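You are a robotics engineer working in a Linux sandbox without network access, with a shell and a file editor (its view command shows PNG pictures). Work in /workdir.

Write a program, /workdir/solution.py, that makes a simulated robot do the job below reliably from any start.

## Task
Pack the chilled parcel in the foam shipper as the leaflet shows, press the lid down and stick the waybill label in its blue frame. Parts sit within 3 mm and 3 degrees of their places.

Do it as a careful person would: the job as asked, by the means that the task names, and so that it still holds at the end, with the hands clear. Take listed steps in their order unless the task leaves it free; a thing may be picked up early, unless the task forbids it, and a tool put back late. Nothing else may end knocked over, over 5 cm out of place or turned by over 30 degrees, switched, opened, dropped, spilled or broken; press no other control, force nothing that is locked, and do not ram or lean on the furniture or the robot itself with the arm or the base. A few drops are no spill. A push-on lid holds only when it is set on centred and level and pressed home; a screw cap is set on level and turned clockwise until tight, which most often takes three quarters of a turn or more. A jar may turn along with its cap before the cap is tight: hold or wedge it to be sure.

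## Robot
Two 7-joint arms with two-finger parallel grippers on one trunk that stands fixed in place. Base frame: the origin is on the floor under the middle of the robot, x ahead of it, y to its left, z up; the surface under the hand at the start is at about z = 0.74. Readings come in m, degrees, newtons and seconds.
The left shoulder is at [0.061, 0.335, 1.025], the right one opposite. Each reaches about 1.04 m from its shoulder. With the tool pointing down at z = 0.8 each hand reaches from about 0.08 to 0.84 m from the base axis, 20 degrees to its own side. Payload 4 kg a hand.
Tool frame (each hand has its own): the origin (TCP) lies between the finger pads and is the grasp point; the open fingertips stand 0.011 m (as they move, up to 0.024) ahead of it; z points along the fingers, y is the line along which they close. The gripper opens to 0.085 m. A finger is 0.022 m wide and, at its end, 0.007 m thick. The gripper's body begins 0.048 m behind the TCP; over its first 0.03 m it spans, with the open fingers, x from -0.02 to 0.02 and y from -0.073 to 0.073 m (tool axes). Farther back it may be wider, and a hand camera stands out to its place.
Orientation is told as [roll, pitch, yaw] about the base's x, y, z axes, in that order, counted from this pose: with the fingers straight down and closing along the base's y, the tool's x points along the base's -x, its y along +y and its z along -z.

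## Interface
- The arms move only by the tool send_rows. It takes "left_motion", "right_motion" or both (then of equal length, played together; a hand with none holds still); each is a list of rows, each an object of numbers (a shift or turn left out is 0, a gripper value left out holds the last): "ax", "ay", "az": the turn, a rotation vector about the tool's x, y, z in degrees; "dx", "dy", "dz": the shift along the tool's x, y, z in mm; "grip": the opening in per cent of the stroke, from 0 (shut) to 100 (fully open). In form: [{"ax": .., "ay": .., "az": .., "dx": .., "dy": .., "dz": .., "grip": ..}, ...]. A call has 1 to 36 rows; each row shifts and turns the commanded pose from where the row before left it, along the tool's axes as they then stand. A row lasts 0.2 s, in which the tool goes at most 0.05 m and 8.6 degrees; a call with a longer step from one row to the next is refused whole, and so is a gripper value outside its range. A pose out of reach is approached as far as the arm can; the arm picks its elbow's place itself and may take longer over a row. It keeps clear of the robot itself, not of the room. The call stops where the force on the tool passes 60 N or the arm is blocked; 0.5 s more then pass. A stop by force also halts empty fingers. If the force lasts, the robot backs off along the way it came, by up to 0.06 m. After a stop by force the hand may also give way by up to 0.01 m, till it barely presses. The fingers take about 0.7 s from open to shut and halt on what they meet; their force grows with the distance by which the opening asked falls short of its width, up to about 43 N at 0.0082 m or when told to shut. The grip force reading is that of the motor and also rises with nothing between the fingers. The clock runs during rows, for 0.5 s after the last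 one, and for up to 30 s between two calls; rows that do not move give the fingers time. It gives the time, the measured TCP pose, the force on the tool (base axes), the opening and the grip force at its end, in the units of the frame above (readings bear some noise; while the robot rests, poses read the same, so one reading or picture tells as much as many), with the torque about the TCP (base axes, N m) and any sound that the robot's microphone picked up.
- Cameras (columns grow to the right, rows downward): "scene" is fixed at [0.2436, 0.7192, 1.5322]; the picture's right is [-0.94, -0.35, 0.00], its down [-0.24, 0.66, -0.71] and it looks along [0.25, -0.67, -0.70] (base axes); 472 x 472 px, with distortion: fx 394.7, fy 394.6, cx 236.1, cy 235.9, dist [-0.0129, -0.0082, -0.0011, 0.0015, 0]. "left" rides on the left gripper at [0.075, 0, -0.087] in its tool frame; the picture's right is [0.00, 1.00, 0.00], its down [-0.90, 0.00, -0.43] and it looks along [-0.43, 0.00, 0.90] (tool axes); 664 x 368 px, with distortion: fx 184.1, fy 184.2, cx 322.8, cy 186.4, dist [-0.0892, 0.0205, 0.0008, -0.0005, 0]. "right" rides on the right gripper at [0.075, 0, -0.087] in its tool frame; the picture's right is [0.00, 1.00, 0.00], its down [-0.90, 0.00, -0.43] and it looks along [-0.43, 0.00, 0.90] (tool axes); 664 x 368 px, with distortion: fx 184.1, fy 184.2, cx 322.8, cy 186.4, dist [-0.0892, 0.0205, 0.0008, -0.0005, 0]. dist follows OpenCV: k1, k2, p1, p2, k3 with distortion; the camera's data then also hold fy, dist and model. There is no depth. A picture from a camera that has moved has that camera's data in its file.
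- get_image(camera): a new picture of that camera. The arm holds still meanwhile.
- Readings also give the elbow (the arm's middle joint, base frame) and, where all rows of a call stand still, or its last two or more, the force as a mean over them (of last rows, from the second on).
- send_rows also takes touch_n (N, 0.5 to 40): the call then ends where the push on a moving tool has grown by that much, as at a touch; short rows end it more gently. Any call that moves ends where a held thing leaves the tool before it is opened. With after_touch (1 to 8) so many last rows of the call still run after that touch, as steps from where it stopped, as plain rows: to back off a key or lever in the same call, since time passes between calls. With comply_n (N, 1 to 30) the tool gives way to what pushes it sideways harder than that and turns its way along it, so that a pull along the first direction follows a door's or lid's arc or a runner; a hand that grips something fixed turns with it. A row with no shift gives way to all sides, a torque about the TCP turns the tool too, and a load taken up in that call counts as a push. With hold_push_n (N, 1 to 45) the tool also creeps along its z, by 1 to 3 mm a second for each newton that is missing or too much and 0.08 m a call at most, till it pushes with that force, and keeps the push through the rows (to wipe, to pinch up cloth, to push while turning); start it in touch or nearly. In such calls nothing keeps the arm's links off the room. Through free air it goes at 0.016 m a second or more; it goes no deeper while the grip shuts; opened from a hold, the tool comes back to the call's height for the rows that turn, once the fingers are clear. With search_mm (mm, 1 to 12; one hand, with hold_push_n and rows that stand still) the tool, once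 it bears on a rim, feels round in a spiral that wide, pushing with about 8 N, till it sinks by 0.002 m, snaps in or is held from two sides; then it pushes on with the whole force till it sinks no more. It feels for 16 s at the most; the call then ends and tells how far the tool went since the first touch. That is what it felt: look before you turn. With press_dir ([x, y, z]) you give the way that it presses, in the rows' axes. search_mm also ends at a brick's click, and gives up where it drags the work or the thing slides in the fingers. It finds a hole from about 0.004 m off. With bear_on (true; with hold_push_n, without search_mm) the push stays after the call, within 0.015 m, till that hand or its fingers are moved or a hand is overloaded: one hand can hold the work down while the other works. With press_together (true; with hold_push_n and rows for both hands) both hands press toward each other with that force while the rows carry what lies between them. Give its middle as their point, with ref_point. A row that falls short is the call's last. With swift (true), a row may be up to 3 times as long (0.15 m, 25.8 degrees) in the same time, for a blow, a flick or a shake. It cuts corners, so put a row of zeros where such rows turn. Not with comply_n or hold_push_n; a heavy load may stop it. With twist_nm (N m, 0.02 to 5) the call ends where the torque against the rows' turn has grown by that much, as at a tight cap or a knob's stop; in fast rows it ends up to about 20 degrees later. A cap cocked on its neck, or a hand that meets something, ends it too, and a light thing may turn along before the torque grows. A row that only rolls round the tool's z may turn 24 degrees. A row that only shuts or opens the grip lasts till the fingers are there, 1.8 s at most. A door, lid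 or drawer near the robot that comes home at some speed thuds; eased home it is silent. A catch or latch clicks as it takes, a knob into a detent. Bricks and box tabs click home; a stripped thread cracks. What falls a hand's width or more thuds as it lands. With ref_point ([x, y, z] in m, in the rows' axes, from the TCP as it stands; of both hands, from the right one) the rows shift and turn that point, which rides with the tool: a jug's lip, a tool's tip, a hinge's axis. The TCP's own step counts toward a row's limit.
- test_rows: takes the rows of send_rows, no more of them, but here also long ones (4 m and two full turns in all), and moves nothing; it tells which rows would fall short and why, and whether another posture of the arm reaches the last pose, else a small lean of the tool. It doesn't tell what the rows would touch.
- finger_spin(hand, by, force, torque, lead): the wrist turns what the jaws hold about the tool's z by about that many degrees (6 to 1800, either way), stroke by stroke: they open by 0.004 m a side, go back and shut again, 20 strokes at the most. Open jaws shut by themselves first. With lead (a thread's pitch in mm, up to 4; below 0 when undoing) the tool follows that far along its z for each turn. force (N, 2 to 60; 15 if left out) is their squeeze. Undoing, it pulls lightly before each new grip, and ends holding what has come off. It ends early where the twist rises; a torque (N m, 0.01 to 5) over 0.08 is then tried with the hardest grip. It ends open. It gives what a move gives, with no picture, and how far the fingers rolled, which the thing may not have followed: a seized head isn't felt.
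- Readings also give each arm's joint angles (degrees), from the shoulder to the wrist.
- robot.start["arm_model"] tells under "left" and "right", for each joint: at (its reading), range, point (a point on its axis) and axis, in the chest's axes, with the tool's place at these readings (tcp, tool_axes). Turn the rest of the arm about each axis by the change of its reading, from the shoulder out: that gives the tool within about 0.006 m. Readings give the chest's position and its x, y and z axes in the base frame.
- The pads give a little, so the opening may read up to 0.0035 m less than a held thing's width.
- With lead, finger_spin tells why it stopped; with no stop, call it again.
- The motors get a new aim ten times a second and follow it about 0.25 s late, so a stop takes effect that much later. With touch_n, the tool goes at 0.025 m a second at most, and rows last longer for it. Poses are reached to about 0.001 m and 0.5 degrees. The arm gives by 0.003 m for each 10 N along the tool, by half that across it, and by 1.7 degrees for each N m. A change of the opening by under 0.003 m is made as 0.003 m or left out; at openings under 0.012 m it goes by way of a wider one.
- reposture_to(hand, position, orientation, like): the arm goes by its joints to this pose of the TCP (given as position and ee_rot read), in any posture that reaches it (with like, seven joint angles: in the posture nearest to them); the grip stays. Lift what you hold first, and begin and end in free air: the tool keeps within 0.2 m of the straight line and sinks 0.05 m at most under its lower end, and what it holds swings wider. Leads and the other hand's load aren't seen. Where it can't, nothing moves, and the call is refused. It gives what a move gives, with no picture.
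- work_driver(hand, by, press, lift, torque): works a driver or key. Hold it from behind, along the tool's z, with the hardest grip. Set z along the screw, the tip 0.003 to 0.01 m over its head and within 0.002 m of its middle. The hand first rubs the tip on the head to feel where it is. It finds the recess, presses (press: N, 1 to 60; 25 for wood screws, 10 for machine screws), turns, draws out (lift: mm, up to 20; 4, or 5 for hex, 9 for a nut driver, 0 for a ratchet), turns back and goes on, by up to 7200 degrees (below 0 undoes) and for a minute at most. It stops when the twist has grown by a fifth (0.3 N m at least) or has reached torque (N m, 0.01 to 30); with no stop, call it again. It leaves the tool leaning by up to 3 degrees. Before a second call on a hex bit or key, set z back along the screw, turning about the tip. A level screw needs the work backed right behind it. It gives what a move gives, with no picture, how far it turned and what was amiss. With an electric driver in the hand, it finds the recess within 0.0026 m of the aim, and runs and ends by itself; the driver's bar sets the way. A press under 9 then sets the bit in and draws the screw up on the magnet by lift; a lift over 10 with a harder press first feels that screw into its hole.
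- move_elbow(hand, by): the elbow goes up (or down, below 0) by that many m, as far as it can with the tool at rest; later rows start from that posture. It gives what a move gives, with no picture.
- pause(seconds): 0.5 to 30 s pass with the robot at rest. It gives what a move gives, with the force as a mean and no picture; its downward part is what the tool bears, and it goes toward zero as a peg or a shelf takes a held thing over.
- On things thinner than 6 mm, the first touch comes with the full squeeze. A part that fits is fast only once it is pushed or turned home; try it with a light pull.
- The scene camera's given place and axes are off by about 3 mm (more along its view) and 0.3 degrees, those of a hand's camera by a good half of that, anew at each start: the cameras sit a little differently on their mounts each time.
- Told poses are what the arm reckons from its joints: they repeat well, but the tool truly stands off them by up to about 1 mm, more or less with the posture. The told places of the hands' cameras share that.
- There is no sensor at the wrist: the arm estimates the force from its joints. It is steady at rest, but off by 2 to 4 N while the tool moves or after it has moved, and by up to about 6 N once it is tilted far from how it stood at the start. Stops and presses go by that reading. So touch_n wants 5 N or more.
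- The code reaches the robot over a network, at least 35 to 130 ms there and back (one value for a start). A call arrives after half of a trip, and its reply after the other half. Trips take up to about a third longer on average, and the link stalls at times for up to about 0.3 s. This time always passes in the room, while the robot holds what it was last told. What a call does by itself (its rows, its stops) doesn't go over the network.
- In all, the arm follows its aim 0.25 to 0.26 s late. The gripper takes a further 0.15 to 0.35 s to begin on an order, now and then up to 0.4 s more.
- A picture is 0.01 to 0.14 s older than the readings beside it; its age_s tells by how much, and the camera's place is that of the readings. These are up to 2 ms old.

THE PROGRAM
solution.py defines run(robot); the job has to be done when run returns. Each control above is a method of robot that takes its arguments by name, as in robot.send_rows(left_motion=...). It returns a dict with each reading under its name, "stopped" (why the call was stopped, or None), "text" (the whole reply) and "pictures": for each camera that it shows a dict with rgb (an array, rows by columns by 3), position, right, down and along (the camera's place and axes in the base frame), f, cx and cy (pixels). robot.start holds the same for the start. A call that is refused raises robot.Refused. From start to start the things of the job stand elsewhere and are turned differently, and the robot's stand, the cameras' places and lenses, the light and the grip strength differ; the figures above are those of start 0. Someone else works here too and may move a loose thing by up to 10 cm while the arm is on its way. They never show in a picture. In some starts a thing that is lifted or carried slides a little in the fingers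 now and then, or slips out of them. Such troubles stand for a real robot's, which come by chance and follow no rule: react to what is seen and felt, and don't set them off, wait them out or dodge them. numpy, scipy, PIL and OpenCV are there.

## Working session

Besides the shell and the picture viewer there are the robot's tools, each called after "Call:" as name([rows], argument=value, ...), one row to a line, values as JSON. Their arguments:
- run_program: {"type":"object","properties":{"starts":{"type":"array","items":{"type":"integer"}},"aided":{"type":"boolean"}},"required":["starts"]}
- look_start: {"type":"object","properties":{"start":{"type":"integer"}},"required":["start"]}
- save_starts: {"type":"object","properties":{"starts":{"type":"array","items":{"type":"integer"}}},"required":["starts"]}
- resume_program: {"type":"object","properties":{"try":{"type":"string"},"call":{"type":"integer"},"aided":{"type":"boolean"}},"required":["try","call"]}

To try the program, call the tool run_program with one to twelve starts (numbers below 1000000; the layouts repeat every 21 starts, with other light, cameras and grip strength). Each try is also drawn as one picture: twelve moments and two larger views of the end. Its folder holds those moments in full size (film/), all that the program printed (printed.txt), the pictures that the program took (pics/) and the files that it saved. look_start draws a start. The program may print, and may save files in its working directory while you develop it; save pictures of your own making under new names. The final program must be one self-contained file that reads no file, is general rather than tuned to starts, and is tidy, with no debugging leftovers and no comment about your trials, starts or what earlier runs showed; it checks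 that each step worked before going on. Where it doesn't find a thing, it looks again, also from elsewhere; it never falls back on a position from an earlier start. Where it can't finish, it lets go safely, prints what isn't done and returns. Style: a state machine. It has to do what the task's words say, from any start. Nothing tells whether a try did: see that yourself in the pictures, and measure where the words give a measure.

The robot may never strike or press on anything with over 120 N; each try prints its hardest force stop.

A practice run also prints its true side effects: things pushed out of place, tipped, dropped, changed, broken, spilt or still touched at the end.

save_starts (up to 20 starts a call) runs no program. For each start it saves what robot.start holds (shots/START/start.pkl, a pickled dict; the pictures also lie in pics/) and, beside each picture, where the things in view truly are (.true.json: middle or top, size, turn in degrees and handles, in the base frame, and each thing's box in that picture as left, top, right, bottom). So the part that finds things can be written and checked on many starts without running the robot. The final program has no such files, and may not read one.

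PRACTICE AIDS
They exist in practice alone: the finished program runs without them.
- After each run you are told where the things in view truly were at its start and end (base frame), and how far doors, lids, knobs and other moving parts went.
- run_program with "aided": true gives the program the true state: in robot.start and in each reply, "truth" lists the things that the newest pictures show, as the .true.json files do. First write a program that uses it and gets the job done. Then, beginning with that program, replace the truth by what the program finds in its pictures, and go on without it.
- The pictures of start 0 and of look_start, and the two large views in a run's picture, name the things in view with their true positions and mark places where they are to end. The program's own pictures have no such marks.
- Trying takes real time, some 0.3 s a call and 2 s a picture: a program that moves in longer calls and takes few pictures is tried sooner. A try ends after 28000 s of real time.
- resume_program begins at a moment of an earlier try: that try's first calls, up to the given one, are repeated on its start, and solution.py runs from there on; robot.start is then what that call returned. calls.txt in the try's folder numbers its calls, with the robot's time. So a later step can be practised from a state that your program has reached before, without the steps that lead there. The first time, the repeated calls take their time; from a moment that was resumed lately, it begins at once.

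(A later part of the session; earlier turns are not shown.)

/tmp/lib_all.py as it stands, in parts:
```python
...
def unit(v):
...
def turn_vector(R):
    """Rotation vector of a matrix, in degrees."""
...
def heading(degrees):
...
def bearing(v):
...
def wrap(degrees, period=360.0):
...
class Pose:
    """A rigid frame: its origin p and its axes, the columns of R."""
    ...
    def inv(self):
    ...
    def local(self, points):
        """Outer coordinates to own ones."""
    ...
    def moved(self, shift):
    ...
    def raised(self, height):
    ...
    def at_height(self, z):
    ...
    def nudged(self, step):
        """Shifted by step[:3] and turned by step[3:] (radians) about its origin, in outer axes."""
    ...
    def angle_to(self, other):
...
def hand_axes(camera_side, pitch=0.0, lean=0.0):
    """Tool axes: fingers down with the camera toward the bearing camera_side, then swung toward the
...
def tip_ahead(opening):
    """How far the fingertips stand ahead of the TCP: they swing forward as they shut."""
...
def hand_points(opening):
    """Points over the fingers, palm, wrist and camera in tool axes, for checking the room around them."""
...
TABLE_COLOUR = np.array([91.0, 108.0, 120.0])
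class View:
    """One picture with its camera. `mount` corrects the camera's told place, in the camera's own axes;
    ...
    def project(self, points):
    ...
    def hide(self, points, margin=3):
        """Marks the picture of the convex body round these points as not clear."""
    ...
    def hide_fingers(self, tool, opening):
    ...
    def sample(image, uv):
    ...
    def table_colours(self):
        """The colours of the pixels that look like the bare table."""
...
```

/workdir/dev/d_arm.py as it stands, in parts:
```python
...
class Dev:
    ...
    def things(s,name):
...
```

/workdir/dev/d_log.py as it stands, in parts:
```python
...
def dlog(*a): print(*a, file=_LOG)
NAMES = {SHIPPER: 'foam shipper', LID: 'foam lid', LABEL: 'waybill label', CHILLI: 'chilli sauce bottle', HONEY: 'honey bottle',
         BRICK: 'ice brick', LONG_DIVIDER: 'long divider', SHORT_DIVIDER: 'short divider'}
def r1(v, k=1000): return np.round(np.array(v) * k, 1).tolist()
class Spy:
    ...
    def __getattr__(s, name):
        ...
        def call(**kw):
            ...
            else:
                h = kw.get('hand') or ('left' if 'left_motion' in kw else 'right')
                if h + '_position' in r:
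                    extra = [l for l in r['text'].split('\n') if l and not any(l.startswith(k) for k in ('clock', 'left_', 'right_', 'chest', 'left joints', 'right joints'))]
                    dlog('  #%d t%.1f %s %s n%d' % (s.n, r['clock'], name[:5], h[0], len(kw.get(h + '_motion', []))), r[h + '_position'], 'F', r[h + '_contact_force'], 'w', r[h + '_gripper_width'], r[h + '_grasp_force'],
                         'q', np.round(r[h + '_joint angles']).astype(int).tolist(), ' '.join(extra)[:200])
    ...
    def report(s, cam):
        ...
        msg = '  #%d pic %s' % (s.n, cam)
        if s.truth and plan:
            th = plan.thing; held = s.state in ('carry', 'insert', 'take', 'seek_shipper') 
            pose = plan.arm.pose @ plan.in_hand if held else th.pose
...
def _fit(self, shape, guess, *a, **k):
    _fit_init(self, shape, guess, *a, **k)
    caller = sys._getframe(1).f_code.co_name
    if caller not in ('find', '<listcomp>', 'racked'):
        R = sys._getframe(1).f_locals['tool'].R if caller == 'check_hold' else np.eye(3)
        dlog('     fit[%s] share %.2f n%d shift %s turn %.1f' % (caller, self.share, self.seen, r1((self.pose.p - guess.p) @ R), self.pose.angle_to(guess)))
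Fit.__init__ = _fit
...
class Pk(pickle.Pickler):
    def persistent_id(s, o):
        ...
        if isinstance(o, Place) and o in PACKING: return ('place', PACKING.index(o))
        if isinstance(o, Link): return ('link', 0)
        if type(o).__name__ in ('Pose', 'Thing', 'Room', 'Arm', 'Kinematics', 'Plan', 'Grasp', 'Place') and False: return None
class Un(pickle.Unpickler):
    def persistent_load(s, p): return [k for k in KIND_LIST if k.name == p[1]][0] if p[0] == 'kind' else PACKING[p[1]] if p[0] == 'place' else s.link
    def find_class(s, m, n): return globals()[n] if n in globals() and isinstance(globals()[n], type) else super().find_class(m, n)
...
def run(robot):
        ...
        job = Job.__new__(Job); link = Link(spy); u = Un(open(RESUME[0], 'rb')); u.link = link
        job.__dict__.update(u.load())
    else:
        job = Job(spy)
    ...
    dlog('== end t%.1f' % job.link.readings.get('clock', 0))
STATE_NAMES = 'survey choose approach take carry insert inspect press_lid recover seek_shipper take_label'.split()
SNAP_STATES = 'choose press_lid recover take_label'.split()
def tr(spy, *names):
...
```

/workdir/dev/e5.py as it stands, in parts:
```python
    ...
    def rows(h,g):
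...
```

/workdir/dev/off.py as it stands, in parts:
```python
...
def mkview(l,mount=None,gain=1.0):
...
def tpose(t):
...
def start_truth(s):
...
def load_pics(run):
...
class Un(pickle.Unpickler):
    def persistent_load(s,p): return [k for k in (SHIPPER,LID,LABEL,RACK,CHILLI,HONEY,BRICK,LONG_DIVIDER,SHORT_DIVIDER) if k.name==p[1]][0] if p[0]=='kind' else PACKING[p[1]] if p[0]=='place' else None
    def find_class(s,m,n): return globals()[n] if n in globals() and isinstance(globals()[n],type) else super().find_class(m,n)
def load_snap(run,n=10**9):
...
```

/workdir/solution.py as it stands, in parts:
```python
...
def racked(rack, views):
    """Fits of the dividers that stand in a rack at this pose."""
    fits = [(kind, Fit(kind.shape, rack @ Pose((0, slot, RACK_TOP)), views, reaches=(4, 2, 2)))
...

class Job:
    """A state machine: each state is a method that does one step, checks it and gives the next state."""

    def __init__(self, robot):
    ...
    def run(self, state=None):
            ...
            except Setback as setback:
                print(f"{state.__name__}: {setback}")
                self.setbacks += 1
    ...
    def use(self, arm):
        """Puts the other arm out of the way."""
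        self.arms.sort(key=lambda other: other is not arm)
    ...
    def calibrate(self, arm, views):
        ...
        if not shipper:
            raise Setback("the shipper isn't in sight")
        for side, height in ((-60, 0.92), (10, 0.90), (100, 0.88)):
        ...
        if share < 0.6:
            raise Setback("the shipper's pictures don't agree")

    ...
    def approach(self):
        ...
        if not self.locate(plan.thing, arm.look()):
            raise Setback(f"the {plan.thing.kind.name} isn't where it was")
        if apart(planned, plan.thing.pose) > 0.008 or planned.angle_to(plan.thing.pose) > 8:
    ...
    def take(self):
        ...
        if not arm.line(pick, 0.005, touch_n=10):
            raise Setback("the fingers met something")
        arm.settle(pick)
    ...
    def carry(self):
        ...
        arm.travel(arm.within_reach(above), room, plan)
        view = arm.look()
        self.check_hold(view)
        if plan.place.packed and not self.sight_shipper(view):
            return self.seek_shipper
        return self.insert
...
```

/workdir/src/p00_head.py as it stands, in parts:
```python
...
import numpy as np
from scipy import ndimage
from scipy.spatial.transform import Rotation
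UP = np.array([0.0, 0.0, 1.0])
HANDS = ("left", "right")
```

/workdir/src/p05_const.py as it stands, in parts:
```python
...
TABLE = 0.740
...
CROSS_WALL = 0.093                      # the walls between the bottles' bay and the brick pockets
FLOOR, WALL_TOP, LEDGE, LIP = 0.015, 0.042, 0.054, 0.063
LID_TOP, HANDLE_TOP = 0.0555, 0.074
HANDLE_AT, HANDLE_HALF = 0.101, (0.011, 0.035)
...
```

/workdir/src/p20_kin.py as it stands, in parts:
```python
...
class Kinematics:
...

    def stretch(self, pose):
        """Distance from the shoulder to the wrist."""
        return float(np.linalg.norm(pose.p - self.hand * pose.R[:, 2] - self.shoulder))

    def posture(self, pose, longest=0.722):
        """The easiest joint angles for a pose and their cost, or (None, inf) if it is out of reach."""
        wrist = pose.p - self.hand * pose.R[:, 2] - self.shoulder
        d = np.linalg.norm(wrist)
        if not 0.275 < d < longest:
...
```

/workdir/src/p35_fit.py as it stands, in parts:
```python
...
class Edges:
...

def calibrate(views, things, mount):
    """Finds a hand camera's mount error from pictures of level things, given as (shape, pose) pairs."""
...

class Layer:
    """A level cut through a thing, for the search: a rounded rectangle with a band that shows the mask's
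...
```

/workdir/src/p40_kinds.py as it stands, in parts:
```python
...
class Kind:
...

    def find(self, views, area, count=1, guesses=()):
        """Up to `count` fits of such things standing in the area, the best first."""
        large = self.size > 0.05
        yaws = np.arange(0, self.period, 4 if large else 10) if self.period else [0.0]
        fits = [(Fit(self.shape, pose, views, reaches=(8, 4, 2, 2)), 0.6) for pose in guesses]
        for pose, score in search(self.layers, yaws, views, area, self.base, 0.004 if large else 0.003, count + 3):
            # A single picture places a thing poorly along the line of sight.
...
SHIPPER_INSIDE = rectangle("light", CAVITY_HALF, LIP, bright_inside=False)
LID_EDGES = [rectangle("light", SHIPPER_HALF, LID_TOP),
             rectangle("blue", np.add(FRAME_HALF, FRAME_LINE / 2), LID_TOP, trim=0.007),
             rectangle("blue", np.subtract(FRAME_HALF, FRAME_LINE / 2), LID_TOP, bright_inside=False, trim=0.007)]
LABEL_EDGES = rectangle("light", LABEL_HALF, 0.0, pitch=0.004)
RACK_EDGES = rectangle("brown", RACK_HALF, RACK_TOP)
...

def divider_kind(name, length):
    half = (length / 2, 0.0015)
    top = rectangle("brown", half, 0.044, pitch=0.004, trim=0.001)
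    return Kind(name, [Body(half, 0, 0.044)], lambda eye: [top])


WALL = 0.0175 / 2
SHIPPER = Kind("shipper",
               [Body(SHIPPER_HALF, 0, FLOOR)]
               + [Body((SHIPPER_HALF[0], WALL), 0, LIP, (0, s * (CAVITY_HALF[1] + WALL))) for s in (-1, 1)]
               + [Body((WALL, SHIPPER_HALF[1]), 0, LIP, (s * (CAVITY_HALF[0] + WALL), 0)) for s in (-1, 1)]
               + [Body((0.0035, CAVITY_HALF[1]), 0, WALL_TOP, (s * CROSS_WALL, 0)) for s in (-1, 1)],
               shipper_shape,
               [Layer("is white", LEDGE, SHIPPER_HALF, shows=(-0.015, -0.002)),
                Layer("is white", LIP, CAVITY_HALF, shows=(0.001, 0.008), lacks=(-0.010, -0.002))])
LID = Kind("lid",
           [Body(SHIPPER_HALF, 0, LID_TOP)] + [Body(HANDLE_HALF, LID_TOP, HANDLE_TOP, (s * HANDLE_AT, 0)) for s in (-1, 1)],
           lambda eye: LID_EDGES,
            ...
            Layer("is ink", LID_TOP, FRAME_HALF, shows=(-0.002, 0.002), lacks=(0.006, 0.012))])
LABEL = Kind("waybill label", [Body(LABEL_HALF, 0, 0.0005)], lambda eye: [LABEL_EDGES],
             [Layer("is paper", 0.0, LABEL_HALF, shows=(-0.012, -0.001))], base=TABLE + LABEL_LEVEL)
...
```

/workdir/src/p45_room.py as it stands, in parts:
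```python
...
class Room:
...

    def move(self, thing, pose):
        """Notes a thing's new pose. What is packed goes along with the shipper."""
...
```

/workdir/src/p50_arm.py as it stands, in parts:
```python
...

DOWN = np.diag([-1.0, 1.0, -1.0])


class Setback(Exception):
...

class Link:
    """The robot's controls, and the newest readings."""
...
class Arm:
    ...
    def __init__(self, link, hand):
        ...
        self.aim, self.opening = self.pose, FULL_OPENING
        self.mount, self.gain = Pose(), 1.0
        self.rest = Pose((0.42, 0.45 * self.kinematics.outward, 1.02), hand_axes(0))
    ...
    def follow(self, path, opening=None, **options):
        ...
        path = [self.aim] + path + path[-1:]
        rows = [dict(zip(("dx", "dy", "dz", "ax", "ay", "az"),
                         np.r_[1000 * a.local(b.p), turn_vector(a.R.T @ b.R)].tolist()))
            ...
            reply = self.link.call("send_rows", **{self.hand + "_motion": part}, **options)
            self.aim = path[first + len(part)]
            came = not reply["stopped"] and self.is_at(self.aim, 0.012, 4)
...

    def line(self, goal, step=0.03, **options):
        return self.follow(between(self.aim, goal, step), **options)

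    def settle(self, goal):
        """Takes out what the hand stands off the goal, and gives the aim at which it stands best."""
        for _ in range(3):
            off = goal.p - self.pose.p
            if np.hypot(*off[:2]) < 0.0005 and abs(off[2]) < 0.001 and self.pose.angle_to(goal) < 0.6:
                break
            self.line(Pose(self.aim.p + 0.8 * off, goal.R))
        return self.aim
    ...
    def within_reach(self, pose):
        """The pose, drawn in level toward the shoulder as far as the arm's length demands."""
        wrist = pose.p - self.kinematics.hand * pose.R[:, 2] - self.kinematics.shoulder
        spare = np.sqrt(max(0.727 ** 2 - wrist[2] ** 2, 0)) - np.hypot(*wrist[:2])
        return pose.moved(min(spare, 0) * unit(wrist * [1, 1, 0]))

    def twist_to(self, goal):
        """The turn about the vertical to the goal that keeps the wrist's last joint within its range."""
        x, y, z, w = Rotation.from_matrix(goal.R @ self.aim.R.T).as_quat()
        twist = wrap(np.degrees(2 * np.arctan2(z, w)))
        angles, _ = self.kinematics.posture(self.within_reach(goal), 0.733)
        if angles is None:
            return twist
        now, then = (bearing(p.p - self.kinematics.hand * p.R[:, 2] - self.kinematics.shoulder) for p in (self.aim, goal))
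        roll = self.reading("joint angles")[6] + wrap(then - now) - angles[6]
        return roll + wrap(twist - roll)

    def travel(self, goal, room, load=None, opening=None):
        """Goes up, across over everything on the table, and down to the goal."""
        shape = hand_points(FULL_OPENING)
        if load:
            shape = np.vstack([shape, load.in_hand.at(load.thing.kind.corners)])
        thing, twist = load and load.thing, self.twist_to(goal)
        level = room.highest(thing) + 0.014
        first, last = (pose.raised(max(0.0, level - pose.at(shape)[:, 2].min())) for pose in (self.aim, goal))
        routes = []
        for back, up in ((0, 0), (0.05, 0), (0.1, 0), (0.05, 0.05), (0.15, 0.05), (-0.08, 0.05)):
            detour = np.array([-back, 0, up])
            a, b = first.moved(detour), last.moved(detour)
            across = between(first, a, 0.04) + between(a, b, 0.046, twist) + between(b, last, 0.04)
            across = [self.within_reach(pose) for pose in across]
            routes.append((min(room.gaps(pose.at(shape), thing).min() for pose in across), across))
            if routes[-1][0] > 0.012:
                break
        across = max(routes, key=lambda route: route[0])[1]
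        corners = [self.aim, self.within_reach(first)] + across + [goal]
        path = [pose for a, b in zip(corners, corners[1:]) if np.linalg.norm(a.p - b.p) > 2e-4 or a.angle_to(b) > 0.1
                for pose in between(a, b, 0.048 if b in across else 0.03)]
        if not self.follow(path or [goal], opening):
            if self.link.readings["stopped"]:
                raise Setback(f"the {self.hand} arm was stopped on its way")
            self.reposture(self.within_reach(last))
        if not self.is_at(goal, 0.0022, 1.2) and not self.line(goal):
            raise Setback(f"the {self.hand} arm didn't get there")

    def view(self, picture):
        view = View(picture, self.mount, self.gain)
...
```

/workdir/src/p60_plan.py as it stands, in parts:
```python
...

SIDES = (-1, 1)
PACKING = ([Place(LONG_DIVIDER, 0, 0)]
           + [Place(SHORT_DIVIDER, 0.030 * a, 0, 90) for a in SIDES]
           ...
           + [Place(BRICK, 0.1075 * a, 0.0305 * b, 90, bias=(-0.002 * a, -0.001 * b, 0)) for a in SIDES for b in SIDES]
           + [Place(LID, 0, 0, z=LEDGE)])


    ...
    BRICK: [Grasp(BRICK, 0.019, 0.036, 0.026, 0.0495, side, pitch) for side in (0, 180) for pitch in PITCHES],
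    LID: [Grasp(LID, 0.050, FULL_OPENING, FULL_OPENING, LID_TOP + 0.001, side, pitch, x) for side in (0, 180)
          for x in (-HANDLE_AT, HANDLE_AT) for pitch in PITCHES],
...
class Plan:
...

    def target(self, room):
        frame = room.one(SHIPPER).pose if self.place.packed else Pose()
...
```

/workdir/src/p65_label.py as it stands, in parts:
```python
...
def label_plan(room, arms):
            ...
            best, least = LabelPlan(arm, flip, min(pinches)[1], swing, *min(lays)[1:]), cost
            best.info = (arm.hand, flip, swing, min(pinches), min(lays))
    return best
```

```bash
cd /workdir && python3 - <<'E'
def sub(f,a,b):
    s=open(f).read(); assert s.count(a)==1,(f,a,s.count(a)); open(f,'w').write(s.replace(a,b))
f='src/p50_arm.py'
sub(f,'''class Link:''','''def rows(path):
    """The rows that lead from each pose to the next."""
    return [dict(zip(("dx", "dy", "dz", "ax", "ay", "az"), np.r_[1000 * a.local(b.p), turn_vector(a.R.T @ b.R)].tolist()))
            for a, b in zip(path, path[1:])]


class Link:''')
s=open(f).read()
a=s.index('        rows = [dict(zip(("dx"'); b=s.index('            self.aim = path[first + len(part)]')
s=s[:a]+'''        motion = rows(path)
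        if opening is not None:
            motion[0]["grip"], self.opening = 100 * opening / FULL_OPENING, opening
        for first in range(0, len(motion), 36):
            part = motion[first:first + 36]
            reply = self.link.call("send_rows", **{self.hand + "_motion": part}, **options)
'''+s[b:]
a=s.index('    def twist_to(self'); b=s.index('    def view(self, picture)')
s=s[:a]+'''    def twist_to(self, goal):
        """The turn about the vertical to the goal that keeps the wrist's last joint within its range."""
        model = self.kinematics
        x, y, z, w = Rotation.from_matrix(goal.R @ self.aim.R.T).as_quat()
        twist = wrap(np.degrees(2 * np.arctan2(z, w)))
        angles, _ = model.posture(self.within_reach(goal), 0.733)
        if angles is None:
            return twist
        swing = wrap(bearing(model.wrist(goal)) - bearing(model.wrist(self.aim)))
        roll = swing + model.signs[6] * (self.reading("joint angles")[6] - angles[6])
        return roll + wrap(twist - roll)

    def route(self, first, last, twist, clearance):
        """The way across between two raised poses, bent where `clearance(pose)` finds too little room."""
        routes = []
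        for back, up in ((0, 0), (0.05, 0), (0.1, 0), (0.05, 0.05), (0.15, 0.05), (-0.08, 0.05)):
            a, b = (pose.moved(np.array([-back, 0, up])) for pose in (first, last))
            across = [first] + between(first, a, 0.04) + between(a, b, 0.046, twist) + between(b, last, 0.04)
            across = [self.within_reach(pose) for pose in across]
            routes.append((min(map(clearance, across)), across))
            if routes[-1][0] > 0.012:
                break
        return max(routes, key=lambda route: route[0])[1]

    def travel(self, goal, room, load=None, opening=None):
        """Goes up, across over everything on the table, and down to the goal."""
        shape, thing = hand_points(FULL_OPENING), load and load.thing
        if load:
            shape = np.vstack([shape, load.in_hand.at(thing.kind.corners)])
        level = room.highest(thing) + HEADROOM
        first, last = (pose.raised(max(0.0, level - pose.at(shape)[:, 2].min())) for pose in (self.aim, goal))
        near = self.twist_to(goal)
        for twist in (near, near - 360 * np.sign(near))[:1 + (abs(near) > 70)]:
            across = self.route(first, last, twist, lambda pose: room.gaps(pose.at(shape), thing).min())
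            corners = [self.aim] + across + [goal]
            path = [pose for a, b in zip(corners, corners[1:]) if np.linalg.norm(a.p - b.p) > 2e-4 or a.angle_to(b) > 0.1
                    for pose in between(a, b, 0.048 if b in across[1:] else 0.03)] or [goal]
            if self.can_follow(path):
                break
        else:
            self.line(self.within_reach(first.raised(0.05)))
            self.reposture(self.within_reach(last.raised(0.05)))
            path = between(self.aim, goal, 0.03)
        self.follow(path, opening)
        if self.link.readings["stopped"]:
            raise Setback(f"the {self.hand} arm was stopped on its way")
        if not self.is_at(goal, 0.0022, 1.2):
            self.go(goal)

'''+s[b:]
s=s.replace('''    def line(self, goal, step=0.03, **options):
        return self.follow(between(self.aim, goal, step), **options)
''','''    def can_follow(self, path):
        every = len(path) // 30 + 1
        motion = rows([self.aim] + path[every - 1::every] + path[-1:])
        return "fall short" not in self.link.robot.test_rows(**{self.hand + "_motion": motion})["text"]

    def line(self, goal, step=0.03, **options):
        return self.follow(between(self.aim, goal, step), **options)

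    def go(self, goal, step=0.03, **options):
        if not self.line(goal, step, **options):
            raise Setback(f"the {self.hand} hand didn't get where it was sent")

    def lift(self, height, step=0.03, **options):
        return self.line(self.within_reach(self.aim.raised(height)), step, **options)
''')
s=s.replace('''        for _ in range(3):
            off = goal.p - self.pose.p
            if np.hypot(*off[:2]) < 0.0005 and abs(off[2]) < 0.001 and self.pose.angle_to(goal) < 0.6:
                break
            self.line(Pose(self.aim.p + 0.8 * off, goal.R))''','''        for _ in range(3):
            off = goal.p - self.pose.p
            if np.hypot(*off[:2]) < 0.0008 and abs(off[2]) < 0.0012 and self.pose.angle_to(goal) < 0.6:
                break
            self.line(Pose(self.aim.p + 0.7 * off, goal.R))''')
s=s.replace('''        wrist = pose.p - self.kinematics.hand * pose.R[:, 2] - self.kinematics.shoulder
''','''        wrist = self.kinematics.wrist(pose)
''')
s=s.replace('''DOWN = np.diag([-1.0, 1.0, -1.0])
''','''DOWN = np.diag([-1.0, 1.0, -1.0])
HEADROOM = 0.02                         # between what is carried and the highest thing on the table
''')
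open(f,'w').write(s)
f='src/p20_kin.py'
sub(f,'''    def stretch(self, pose):
        """Distance from the shoulder to the wrist."""
        return float(np.linalg.norm(pose.p - self.hand * pose.R[:, 2] - self.shoulder))
''','''    def wrist(self, pose):
        """Where the wrist is for a tool pose, counted from the shoulder."""
        return pose.p - self.hand * pose.R[:, 2] - self.shoulder
''')
sub(f,'''        wrist = pose.p - self.hand * pose.R[:, 2] - self.shoulder
        d =''','''        wrist = self.wrist(pose)
        d =''')
f='src/p40_kinds.py'
sub(f,'''LID_EDGES = [rectangle("light", SHIPPER_HALF, LID_TOP),
             rectangle("blue", np.add(FRAME_HALF, FRAME_LINE / 2), LID_TOP, trim=0.007),
             rectangle("blue", np.subtract(FRAME_HALF, FRAME_LINE / 2), LID_TOP, bright_inside=False, trim=0.007)]
''','')
s=open(f).read()
a=s.index('LID = Kind("lid"'); b=s.index('LABEL = Kind(')
s=s[:a]+'LID, SQUEEZED_LID = lid_kind(1.0), lid_kind(0.6)\n'+s[b:]
s=s.replace('''def divider_kind(name, length):
    half = (length / 2, 0.0015)
    top = rectangle("brown", half, 0.044, pitch=0.004, trim=0.001)
    return Kind(name, [Body(half, 0, 0.044)], lambda eye: [top])
''','''def divider_kind(name, length):
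    half = (length / 2, 0.0015)
    top = rectangle("brown", half, 0.044, pitch=0.004, trim=0.001)
    return Kind(name, [Body(half, 0, 0.044)], lambda eye: [top])


def lid_kind(width):
    """The lid, squeezed to this share of its width."""
    half, frame, handle = (np.multiply(half, (1, width)) for half in (SHIPPER_HALF, FRAME_HALF, HANDLE_HALF))
    line = np.multiply(FRAME_LINE / 2, (1, width))
    edges = [rectangle("light", half, LID_TOP), rectangle("blue", frame + line, LID_TOP, trim=0.007),
             rectangle("blue", frame - line, LID_TOP, bright_inside=False, trim=0.007)]
    bodies = [Body(half, 0, LID_TOP)] + [Body(handle, LID_TOP, HANDLE_TOP, (s * HANDLE_AT, 0)) for s in SIDES]
    return Kind("lid", bodies, lambda eye: edges,
                [Layer("is white", LID_TOP, half, shows=(-0.03, -0.002)),
                 Layer("is ink", LID_TOP, frame, shows=(-0.002, 0.002), lacks=(0.006, 0.012))])
''').replace('for s in (-1, 1)','for s in SIDES')
s=s.replace('''    def find(self, views, area, count=1, guesses=()):
        """Up to `count` fits of such things standing in the area, the best first."""
        large = self.size > 0.05
        yaws = np.arange(0, self.period, 4 if large else 10) if self.period else [0.0]
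''','''    def spot(self, views, area, count, base=None):
        """Rough poses of such things in the area, each with a score."""
        large = self.size > 0.05
        yaws = np.arange(0, self.period, 4 if large else 10) if self.period else [0.0]
        return search(self.layers, yaws, views, area, base or self.base, 0.004 if large else 0.003, count)

    def find(self, views, area, count=1, guesses=(), base=None):
        """Up to `count` fits of such things standing in the area, the best first."""
''').replace('in search(self.layers, yaws, views, area, self.base, 0.004 if large else 0.003, count + 3):','in self.spot(views, area, count + 3, base):')
open(f,'w').write(s)
sub('src/p00_head.py','HANDS = ("left", "right")','HANDS, SIDES = ("left", "right"), (-1, 1)')
f='src/p60_plan.py'
sub(f,'SIDES = (-1, 1)\n','')
sub(f,'''           + [Place(LID, 0, 0, z=LEDGE)])''','''           + [Place(LID, 0, 0, z=LEDGE)])
LABEL_PLACE = Place(LABEL, 0, 0, z=LEDGE + LID_TOP)''')
sub(f,'Grasp(LID, 0.050,','Grasp(LID, 0.041,')
sub('src/p05_const.py','FLOOR, WALL_TOP, LEDGE, LIP = 0.015, 0.042, 0.054, 0.063','FLOOR, WALL_TOP, LEDGE, LIP, CAPS = 0.015, 0.042, 0.054, 0.063, 0.093')
f='src/p35_fit.py'
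s=open(f).read()
a=s.index('def calibrate('); b=s.index('class Layer:')
s=s[:a]+'''def calibrate(views, shape, guess, mount):
    """Finds a hand camera's mount error from its pictures of a level thing. Gives it and the thing's pose."""
    spread = np.array([0.002, 0.002, 0.002, 0.004, 0.004, 0.004])
    x = np.r_[np.r_[mount.p, np.radians(turn_vector(mount.R))] / spread, np.zeros(3)]

    def unpack(x):
        return Pose().nudged(x[:6] * spread), guess.nudged(x[6:] @ ON_LEVEL)

    def misses(x):
        mount, pose = unpack(x)
        return np.concatenate([np.zeros(0)] + [t.misses(pose, t.view.told @ mount) for t in found])

    for reach in (8, 6, 4, 2, 2):
        mount, pose = unpack(x)
        for view in views:
            view.camera = view.told @ mount
        found = traces(shape, pose, views, reach)
        x = solve(misses, x, reach / 3)
    return unpack(x)


'''+s[b:]
open(f,'w').write(s)
f='src/p65_label.py'
sub(f,"            best.info = (arm.hand, flip, swing, min(pinches), min(lays))\n","")
open(f,'a').write('''

def lookout(room, arm, spot, holder_poses):
    """A pose from which the arm's camera sees a spot, out of the way of the other hand, or None."""
    other = spatial.KDTree(np.vstack([pose.at(hand_points(LABEL_OPENING)) for pose in holder_poses]))
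    options = []
    for side, distance in itertools.product(range(0, 360, 20), (0.10, 0.13)):
        pose = Pose(spot - distance * heading(side) + 0.06 * UP, hand_axes(side, 35))
        gap = other.query(pose.at(hand_points(FULL_OPENING)))[0].min()
        if gap > 0.05:
            options.append((effort(room, arm, pose, FULL_OPENING, None) + 0.6 / gap + 50 * distance, pose))
    cost, pose = min(options, key=lambda option: option[0], default=(np.inf, None))
    return pose if np.isfinite(cost) else None


def ink(view, pose, half):
    """The print on a level patch, one value a millimetre: how much darker it is than its paper."""
    xs, ys = (np.arange(-round(1000 * h), round(1000 * h) + 1) / 1000 for h in half)
    uv = view.project(pose.at(np.stack(np.meshgrid(xs, ys, [0.0], indexing="ij"), -1)[:, :, 0]))
    light = cv2.GaussianBlur(view.sample(np.ascontiguousarray(view.rgb[..., 2]), uv), (0, 0), 1.0) + 1
    paper = cv2.morphologyEx(light, cv2.MORPH_CLOSE, np.ones((17, 17)))
    return (1 - light / paper) * cv2.erode(view.sample(view.clear, uv), np.ones((5, 5)))


class Print:
    """The label's print, as a view shows it on the label at a known pose."""

    HALF, REACH = np.subtract(LABEL_HALF, 0.003), 0.02

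    def __init__(self, view, pose):
        self.ink = ink(view, pose, self.HALF)

    def match(self, view, guess, start=-1.0):
        """The label's pose near the guess, from its print beyond x = start, and how well that agrees (0 to 1)."""
        skip = max(0, round(1000 * (start + self.HALF[0])))

        def trial(yaw):
            pose = guess @ Pose.flat(0, 0, 0, yaw)
            scores = cv2.matchTemplate(ink(view, pose, self.HALF + self.REACH)[skip:], self.ink[skip:], cv2.TM_CCOEFF_NORMED)
            fine = cv2.resize(scores, None, fx=5, fy=5, interpolation=cv2.INTER_CUBIC)
            x, y = (np.array(np.unravel_index(fine.argmax(), fine.shape)) - 2) / 5000 - self.REACH
            return float(fine.max()), yaw, pose @ Pose((x, y, 0))

        rough = max(map(trial, range(-10, 11, 2)))[1]
        score, _, pose = max(map(trial, rough + np.arange(-1.5, 1.6, 0.25)))
        return pose, score
''')
sub('src/p00_head.py','from scipy import ndimage','from scipy import ndimage, spatial')
E
cat > src/p70_job.py <<'E'


# ---------------------------------------------------------------- the job

STOCK = {LID: 1, LABEL: 1, CHILLI: 4, HONEY: 2, BRICK: 4}
BENCH = (0.22, 0.96, -0.68, 0.60)
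DIVIDERS = (LONG_DIVIDER, SHORT_DIVIDER)
ANYHOW = freedoms(("shift", (1, 0, 0), 0.005), ("shift", (0, 1, 0), 0.005), ("shift", UP, 0.008),
                  ("turn", UP, 3), ("turn", (1, 0, 0), 3), ("turn", (0, 1, 0), 3))
IN_SHIPPER = freedoms(("shift", (1, 0, 0), 0.002), ("shift", (0, 1, 0), 0.002), ("shift", UP, 0.01), ("turn", UP, 3))
MOST_SETBACKS = 14


def around(point, radius):
    return point[0] - radius, point[0] + radius, point[1] - radius, point[1] + radius


def apart(a, b):
    return float(np.hypot(*(a.p - b.p)[:2]))


def racked(rack, views):
    """Fits of the dividers that stand in a rack at this pose."""
    fits = [(kind, Fit(kind.shape, rack @ Pose((0, slot, RACK_TOP)), views, reaches=(4, 2, 2)))
            for kind, slot in zip((LONG_DIVIDER, SHORT_DIVIDER, SHORT_DIVIDER), RACK_SLOTS)]
    return [(kind, fit) for kind, fit in fits if fit.good(0.3)]


def spot_shipper(views, area):
    """The rough pose of the open shipper, which the lid resembles, or None."""
    lids = [fit.pose for fit in LID.find(views, area) if fit.good(0.5)]
    spots = [pose for pose, score in SHIPPER.spot(views, area, 3)
             if score > 0.35 and not any(apart(pose, lid) < 0.08 for lid in lids)]
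    return spots[0] if spots else None


class Job:
    """A state machine: each state is a method that does one step, checks it and gives the next state.
    A step that fails raises a Setback, which leads to the state `recover`."""

    def __init__(self, robot):
        self.link, self.room = Link(robot), Room()
        self.arms = [Arm(self.link, hand) for hand in HANDS]
        self.views = {}
        self.plan = self.label_plan = self.print = None
        self.lid_pressed = self.label_pressed = False
        self.setbacks = self.surveys = 0

    def run(self, state=None):
        state = state or self.survey
        while state:
            try:
                state = state()
            except Setback as setback:
                print(f"{state.__name__}: {setback}")
                self.setbacks += 1
                state = self.recover if self.setbacks <= MOST_SETBACKS else self.give_up

    def use(self, arm):
        """Puts the other arm out of the way."""
        self.arms.sort(key=lambda other: other is not arm)
        self.arms[1].retire(self.room)

    # ---- finding things

    def survey(self):
        """Each arm looks over its half of the bench, each time from a little elsewhere."""
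        shift = np.array([(0, 0), (-0.09, 0.07), (0.04, -0.07)][self.surveys % 3])
        self.surveys += 1
        for arm in sorted(self.arms, key=lambda arm: -abs(arm.pose.p[1])):
            if arm in self.views:
                continue
            self.use(arm)
            out, views = arm.kinematics.outward, []
            for x, y, side in ((0.56, 0.42, -90), (0.56, 0.18, -90), (0.58, 0.04, 0)):
                pose = Pose((x + shift[0], out * (y + shift[1]), 1.03), hand_axes(out * side))
                arm.travel(arm.within_reach(pose), self.room, opening=FULL_OPENING)
                views.append(arm.look())
            if not arm.calibrated:
                self.calibrate(arm, views)
            self.views[arm] = views
        return self.take_stock

    def calibrate(self, arm, views):
        """Takes the camera's colour cast from the table, and its mount error from close looks at the shipper."""
        gain = (TABLE_COLOUR / np.median(np.vstack([view.table_colours() for view in views]), 0)).astype(np.float32)
        arm.gain = arm.gain * gain
        for view in views:
            view.rgb *= gain
        pose = spot_shipper(views, BENCH)
        if not pose:
            raise Setback("the shipper isn't in sight")
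        for side, height in ((-60, 0.92), (10, 0.90), (100, 0.88)):
            axes = hand_axes(-arm.kinematics.outward * side)
            arm.travel(arm.within_reach(Pose(pose.p - 0.025 * axes[:, 0], axes).at_height(height)), self.room)
            views.append(arm.look())
        mount, pose = calibrate(views, SHIPPER.shape, pose, arm.mount)
        fits = [Fit(SHIPPER.shape, pose, [view], ON_LEVEL / 100, reaches=(2,)) for view in views]
        if any(fit.seen > 100 and fit.share < 0.5 for fit in fits) or not all(fit.good() for fit in fits[-3:]):
            raise Setback("the shipper's pictures don't agree")
        arm.mount, arm.calibrated = mount, True
        self.room.things = [Thing(SHIPPER, pose)]

    def take_stock(self):
        """Notes all things that aren't packed yet."""
        room, views, self.views = self.room, sum(self.views.values(), []), {}
        racks = [fit.pose if fit.pose.R[0, 1] < 0 else fit.pose @ Pose.flat(0, 0, 0, 180)
                 for fit in RACK.find(views, BENCH, 3)]
        if racks and not room.one(RACK):
            room.things.append(Thing(RACK, max(racks, key=lambda pose: sum(fit.share for _, fit in racked(pose, views)))))
        if not room.one(RACK):
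            raise Setback("the divider rack isn't in sight")
        room.things = [thing for thing in room.things if thing.place or thing.kind in (SHIPPER, RACK)]
        rack = room.one(RACK).pose
        room.things += [Thing(kind, fit.pose) for kind, fit in racked(rack, views)]
        area = (*BENCH[:2], rack.p[1] - 0.52, rack.p[1] + 0.58)
        for kind, count in STOCK.items():
            fits = [fit for fit in kind.find(views, area, count + 1) if not room.in_shipper(fit.pose)]
            room.things += [Thing(kind, fit.pose) for fit in fits[:count - len(room.all(kind))]]
        for label in room.loose(LABEL):
            room.dispenser = label.pose = label.pose if label.pose.R[0, 0] > 0 else label.pose @ Pose.flat(0, 0, 0, 180)
        return self.choose

    def locate(self, thing, views, radius=0.14):
        """Notes where these views show the thing and its like nearby. Tells whether they show the thing."""
        kind, room = thing.kind, self.room
        if kind in DIVIDERS or room.in_shipper(thing.pose):
            fit = Fit(kind.shape, thing.pose, views, reaches=(6, 3, 2))
            if fit.good():
                room.move(thing, fit.pose)
            return fit.good()
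        loose = room.loose(kind)
        fits = [fit for fit in kind.find(views, around(thing.pose.p, radius), len(loose) + 1, [thing.pose])
                if fit.good() and not room.in_shipper(fit.pose)]
        for other, fit in sorted(itertools.product(loose, fits), key=lambda pair: apart(pair[0].pose, pair[1].pose)):
            if other in loose and fit in fits and apart(other.pose, fit.pose) < (1.5 * radius if other is thing else 0.02):
                room.move(other, fit.pose)
                loose.remove(other)
                fits.remove(fit)
        return thing not in loose

    def sight_shipper(self, view):
        """Notes where this view shows the shipper, or its lid once that is on. Tells whether it is about where it was."""
        shipper = self.room.one(SHIPPER)
        top = self.room.at(PACKING[-1]) or shipper
        fit = Fit(top.kind.shape, top.pose, [view], reaches=(7, 4, 2, 2))
        if fit.good():
            self.room.move(shipper, fit.pose @ top.pose.inv() @ shipper.pose)
        return fit.good()

    def look_round(self, spot, load=None):
        """Two views of a spot from above, with the working arm."""
        arm, views = self.arms[0], []
        ahead = bearing(spot - arm.kinematics.shoulder)
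        for side in sorted((ahead - 45, ahead + 45), key=lambda side: -heading(side) @ arm.aim.R[:, 0]):
            pose = Pose(spot - 0.12 * heading(side), hand_axes(side, 0 if load else 20)).at_height(1.0)
            arm.travel(arm.within_reach(pose), self.room, load)
            views.append(arm.look(load))
        return views

    def seek(self):
        """Looks for a thing that was moved or has fallen."""
        thing = self.plan.thing
        if not self.locate(thing, self.look_round(thing.pose.p), 0.2):
            self.room.things.remove(thing)
        return self.choose

    def seek_shipper(self):
        room, load = self.room, self.plan if self.holding() else None
        shipper = room.one(SHIPPER)
        top, area = room.at(PACKING[-1]) or shipper, around(shipper.pose.p, 0.16)
        views = self.look_round(shipper.pose.p, load)
        fits = top.kind.find(views, area, base=top.pose.p[2])
        if not fits or not fits[0].good():
            raise Setback("the shipper isn't in sight")
        room.move(shipper, fits[0].pose.at_height(TABLE))
        return self.carry if load else self.choose

    # ---- packing

    def choose(self):
        """Picks the next step of the leaflet."""
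        room, shipper, self.plan = self.room, self.room.one(SHIPPER), None
        place = next((place for place in PACKING if not room.at(place)), None)
        if not place:
            if not self.lid_pressed:
                return self.press_lid
            if room.at(LABEL_PLACE):
                return self.finish if self.label_pressed else self.press_label
            return self.sight_label if room.one(LABEL) else self.look_again
        loose = sorted(room.loose(place.kind), key=lambda thing: apart(thing.pose, shipper.pose))
        target = shipper.pose @ place.pose
        plans = itertools.chain((best_plan(room, self.arms, thing, GRASPS[thing.kind], target, place) for thing in loose),
                                (staging_plan(room, self.arms, thing, target) for thing in loose))
        self.plan = next(filter(None, plans), None)
        return self.approach if self.plan else self.look_again

    def look_again(self):
        return self.survey if self.surveys < 5 else self.give_up

    def approach(self):
        plan, arm = self.plan, self.plan.arm
        self.use(arm)
        planned = plan.thing.pose
        arm.travel(arm.within_reach(plan.pick().raised(plan.grasp.depth + 0.018)), self.room, opening=plan.grasp.opening)
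        if not self.locate(plan.thing, [arm.look()]):
            raise Setback(f"the {plan.thing.kind.name} isn't where it was")
        if apart(planned, plan.thing.pose) > 0.008 or planned.angle_to(plan.thing.pose) > 8:
            return self.choose
        return self.take

    def take(self):
        plan, arm = self.plan, self.plan.arm
        pick = plan.pick()
        arm.go(pick.raised(plan.grasp.depth + 0.005))
        if not arm.line(pick, 0.005, touch_n=10):
            raise Setback("the fingers met something")
        arm.settle(pick)
        arm.grip(0)
        if plan.thing.kind is LID:
            arm.follow([arm.aim])
        if not self.holding():
            raise Setback(f"the fingers missed the {plan.thing.kind.name}")
        if not plan.grasp.tipped.tilt:
            plan.note_hold(arm.pose)
        arm.line(arm.aim.moved((plan.thing.pose @ plan.grasp.tipped).R[:, 2] * 0.02), 0.007)
        return self.carry

    def holding(self):
        plan = self.plan
        if not plan or plan.arm.opening > 0:
            return False
        if plan.thing.kind is LID:
            return 0.03 < plan.arm.width < 0.075
        return max(-0.005, -0.5 * plan.grasp.width) < plan.arm.width - plan.grasp.width < 0.003

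    def carry(self):
        plan, arm, room = self.plan, self.plan.arm, self.room
        above = plan.put(room).raised(room.highest(plan.thing) + HEADROOM - plan.target(room).p[2])
        if plan.thing.kind is LID:
            across = above.R[:, 1] * np.sign(above.R[:, 1] @ (plan.pick().p - above.p) or 1)
            above = above.moved(0.14 * across)
        arm.travel(arm.within_reach(above), room, plan)
        if not self.holding():
            raise Setback(f"the {plan.thing.kind.name} has slipped out")
        self.check_hold(arm.look())
        if plan.place.packed and not self.sight_shipper(self.hidden(self.seen)):
            return self.seek_shipper
        return self.set_lid if plan.thing.kind is LID else self.insert

    def hidden(self, view):
        view.hide(self.plan.held_corners())
        return view

    def check_hold(self, view):
        """Notes how the thing sits in the fingers if it has slid."""
        self.seen = view
        plan, tool = self.plan, self.plan.arm.pose
        held, (x, y, _) = tool @ plan.in_hand, tool.R.T
        free = freedoms(("shift", x, 0.002), ("shift", y, 0.001), ("shift", UP, 0.008), ("turn", y, 6))
        free[-1, :3] = np.cross(free[-1, 3:], held.p - tool.p)
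        fit = max((Fit(plan.held_kind().shape, held.raised(-sunk), [view], free, reaches=(6, 4, 2, 2))
                   for sunk in (0, 0.008, 0.016)), key=lambda fit: round(fit.share, 1))
        if fit.good(0.7) and fit.pose.angle_to(held) > 5:
            plan.in_hand = tool.inv() @ fit.pose
        elif fit.good(0.7) and held.p[2] - fit.pose.p[2] > 0.004:
            plan.in_hand = tool.inv() @ held.at_height(fit.pose.p[2])

    def line_up(self, entry):
        """Brings the held thing over its place and down to the entry. Gives by how much the aim must lead."""
        arm = self.plan.arm
        if apart(arm.aim, entry) > 0.004 or arm.aim.angle_to(entry) > 2:
            arm.go(arm.within_reach(entry.at_height(max(arm.aim.p[2], entry.p[2] + 0.015))))
        if not arm.line(entry, 0.005, touch_n=8):
            raise Setback("it met something above its place")
        return arm.settle(entry).p - entry.p

    def insert(self):
        plan, arm, room = self.plan, self.plan.arm, self.room
        put, bias = plan.put(room), room.one(SHIPPER).pose.R @ plan.place.bias
        rim = TABLE + LIP - plan.target(room).p[2] if plan.place.packed else 0.0
        put = put.moved(self.line_up(put.moved(bias).raised(rim + 0.005)))
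        corners = [arm.aim]
        if plan.place.packed:
            corners += [put.moved(bias).raised(rim - 0.006), put.raised(rim - 0.012), put.raised(0.006)]
        path = [pose for a, b in zip(corners, corners[1:]) for pose in between(a, b, 0.004)]
        arm.follow(path + between(corners[-1], put.raised(-0.01), 0.002), touch_n=8)
        if not self.holding() or arm.pose.p[2] > put.p[2] + 0.012:
            raise Setback(f"the {plan.thing.kind.name} doesn't go in")
        return self.let_go

    def set_lid(self):
        """A squeezed lid is too narrow for the shipper: it is set on the bottles' caps and sinks as it is let go."""
        plan, arm = self.plan, self.plan.arm
        put, end = plan.put(self.room), plan.target(self.room).R[:, 0] * np.sign(plan.grasp.tool.p[0])
        put = put.moved(-0.0007 * end)
        put = put.moved(self.line_up(put.raised(CAPS - LEDGE + 0.008)))
        arm.line(put.raised(CAPS - LEDGE + 0.001 if plan.held_kind() is SQUEEZED_LID else 0.0), 0.003, touch_n=8)
        return self.let_go

    def let_go(self):
        plan, arm, room = self.plan, self.plan.arm, self.room
        plan.thing.pose = plan.target(room)
        plan.thing.place = plan.place if plan.place.packed else None
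        arm.grip(plan.grasp.release)
        clear = arm.aim.raised(plan.grasp.depth + 0.008)
        above = arm.within_reach(clear.at_height(room.highest() + 0.06))
        arm.follow(between(arm.aim, clear, 0.012) + between(clear, above, 0.03))
        arm.grip(FULL_OPENING)
        return self.inspect_lid if plan.thing.kind is LID else self.inspect

    def inspect(self):
        plan, view = self.plan, self.plan.arm.look()
        self.sight_shipper(view)
        fit = Fit(plan.thing.kind.shape, plan.thing.pose, [view], IN_SHIPPER, reaches=(6, 3, 2))
        return self.choose

    def inspect_lid(self):
        arm, room, lid = self.plan.arm, self.room, self.plan.thing
        axes = hand_axes(bearing(arm.aim.R[:, 0]))
        arm.go(arm.within_reach(Pose(lid.pose.p - 0.03 * axes[:, 0], axes).at_height(0.95)))
        view = arm.look()
        fit = Fit(LID.shape, lid.pose, [view], ANYHOW, reaches=(8, 4, 2, 2))
        proud = fit.pose.at(slab(SHIPPER_HALF, 0, 0))[:, 2].max() - lid.pose.p[2]
        if fit.good(0.7) and proud < 0.005 and apart(fit.pose, lid.pose) < 0.005:
            self.sight_shipper(view)
            return self.choose
        lid.place, lid.pose = None, Pose.flat(*fit.pose.p, fit.pose.yaw)
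        raise Setback("the lid isn't seated")

    def press(self, spots, force):
        """Presses straight down on each spot with the shut fingertips."""
        room, options = self.room, []
        for arm, side in itertools.product(self.arms, range(0, 360, 30)):
            pads = [Pose(spot + UP * tip_ahead(0), hand_axes(room.one(LID).pose.yaw + side)) for spot in spots]
            cost = sum(effort(room, arm, pad.raised(0.02), 0.0, None) for pad in pads) / len(pads)
            options.append((cost + self.arms.index(arm) + arm.aim.angle_to(pads[0]) / 90 + (side % 90 > 0), arm, pads))
        _, arm, pads = min(options, key=lambda option: option[0])
        self.use(arm)
        arm.travel(pads[0].raised(0.03), room, opening=0)
        for pad in pads:
            over = pad.at_height(max(arm.aim.p[2], pad.p[2] + 0.012))
            arm.follow(between(arm.aim, over, 0.04) + between(over, pad.raised(0.002), 0.008))
            arm.follow([arm.aim] * 9, hold_push_n=force)
            pushed = arm.reading("contact_force")[2] > 0.7 * force and abs(arm.pose.p[2] - pad.p[2] + 0.005) < 0.012
            arm.line(pad.raised(0.035), 0.015)
            if not pushed:
                raise Setback("the fingers found nothing firm to press")

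    def press_lid(self):
        lid = self.room.one(LID).pose
        self.press(lid.at([(0, 0, LID_TOP)] + [(side * HANDLE_AT, 0, HANDLE_TOP) for side in SIDES]), 30)
        self.lid_pressed = True
        return self.choose

    # ---- the label

    def sight_label(self):
        """Finds the label on its feeder and learns its print."""
        room, label = self.room, self.room.one(LABEL)
        arm = min(self.arms, key=lambda arm: np.linalg.norm(arm.kinematics.shoulder - label.pose.p))
        self.use(arm)
        arm.travel(arm.within_reach(label.pose @ Pose((-0.09, 0, 0.06), hand_axes(0, 30))), room, opening=FULL_OPENING)
        view = arm.look()
        if not self.locate(label, [view]):
            room.things.remove(label)
            raise Setback("the label isn't on its feeder")
        moved, room.dispenser = apart(label.pose, room.dispenser) > 0.015, label.pose
        if moved:
            return self.sight_label
        self.print, self.label_plan = Print(view, label.pose), label_plan(room, self.arms)
        if not self.label_plan:
            raise Setback("the label can't be reached")
        return self.pinch_label

    def pinch_label(self):
        room, arm, label = self.room, self.label_plan.arm, self.room.one(LABEL)
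        pinch = label.pose @ self.label_plan.pinch
        before = pinch.moved(-0.03 * label.pose.R[:, 0])
        self.use(arm)
        arm.travel(before, room, opening=LABEL_OPENING)
        if not arm.line(pinch, 0.006, touch_n=10):
            raise Setback("the fingers met the feeder")
        arm.settle(pinch)
        arm.grip(0)
        if arm.width > 0.003:
            raise Setback("the fingers caught the feeder")
        arm.go(pinch.raised(0.03), 0.005)
        arm.go(arm.within_reach(before.raised(0.17)), 0.015)
        return self.lay_label

    def lay_label(self):
        """One hand lays the label in the frame and shifts it as the other hand's camera tells."""
        room, plan, arm = self.room, self.label_plan, self.label_plan.arm
        watcher = self.arms[1]
        arm.travel(plan.frame(room) @ plan.laying[0].raised(0.025), room)
        post = lookout(room, watcher, plan.frame(room).at([0.035, 0, 0]), [plan.frame(room) @ pose for pose in plan.laying[::4]])
        if post:
            watcher.travel(post, room, opening=FULL_OPENING)
            self.sight_shipper(watcher.look())
        path = [plan.frame(room) @ pose for pose in plan.laying]
        if not arm.follow(between(arm.aim, path[0], 0.015) + path[1:]):
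            raise Setback("the label didn't come down")
        for _ in range(5):
            view = (watcher if post else arm).look()
            self.sight_shipper(view)
            pose, score = self.print.match(view, plan.frame(room), 0.012)
            dlog('label', score, np.round(1000 * plan.frame(room).local(pose.p), 1), round(wrap(pose.yaw - plan.frame(room).yaw), 1))
            if score < 0.5:
                raise Setback("the label isn't seen on the lid")
            if apart(pose, plan.frame(room)) < 0.0008 and pose.angle_to(plan.frame(room)) < 0.7:
                break
            arm.line(plan.frame(room) @ pose.inv() @ arm.aim, 0.003)
        return self.release_label

    def release_label(self):
        room, arm, label = self.room, self.label_plan.arm, self.room.one(LABEL)
        label.pose, label.place = self.label_plan.frame(room), LABEL_PLACE
        arm.grip(0.012)
        arm.line(arm.aim.moved(-0.04 * arm.aim.R[:, 2]), 0.005)
        arm.lift(0.06)
        pose, score = self.print.match(self.arms[1].look(), label.pose)
        dlog('label', score, np.round(1000 * label.pose.local(pose.p), 1), round(wrap(pose.yaw - label.pose.yaw), 1))
        self.arms.reverse()
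        return self.choose

    def press_label(self):
        label = self.room.one(LABEL).pose
        self.press(label.at([(x, y, 0) for x in (0, 0.026, 0.052, -0.026, -0.052) for y in (0, 0.034, -0.034)]), 14)
        self.label_pressed = True
        return self.choose

    def finish(self):
        arm, label = self.arms[0], self.room.one(LABEL)
        axes = hand_axes(bearing(arm.aim.R[:, 0]), 30)
        arm.travel(Pose(label.pose.p - 0.09 * unit(axes[:, 0] * [1, 1, 0]) + 0.08 * UP, axes), self.room, opening=FULL_OPENING)
        view = arm.look()
        self.sight_shipper(view)
        pose, score = self.print.match(view, label.pose)
        dlog('label', score, np.round(1000 * label.pose.local(pose.p), 1), round(wrap(pose.yaw - label.pose.yaw), 1))
        return None

    # ---- when a step has failed

    def recover(self):
        arm, plan = self.arms[0], self.plan
        if self.holding():
            arm.lift(max(0.02, self.room.highest(plan.thing) + HEADROOM - plan.held_corners()[:, 2].min()))
            return self.carry
        if plan:
            arm.grip(plan.grasp.opening)
        arm.lift(max(0.02, 0.95 - arm.aim.p[2]))
        arm.grip(FULL_OPENING)
        if not all(arm.calibrated for arm in self.arms) or not self.room.one(RACK):
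            return self.survey
        self.link.robot.get_image(camera="scene")
        return self.seek if plan and not plan.thing.place else self.choose

    def give_up(self):
        print("gave up")


def run(robot):
    Job(robot).run()
E
python3 - <<'E'
def sub(f,a,b):
    s=open(f).read(); assert s.count(a)==1,(f,a,s.count(a)); open(f,'w').write(s.replace(a,b))
f='/workdir/src/p45_room.py'
sub(f,'''    def move(self, thing, pose):''','''    def loose(self, kind):
        return [thing for thing in self.all(kind) if not thing.place]

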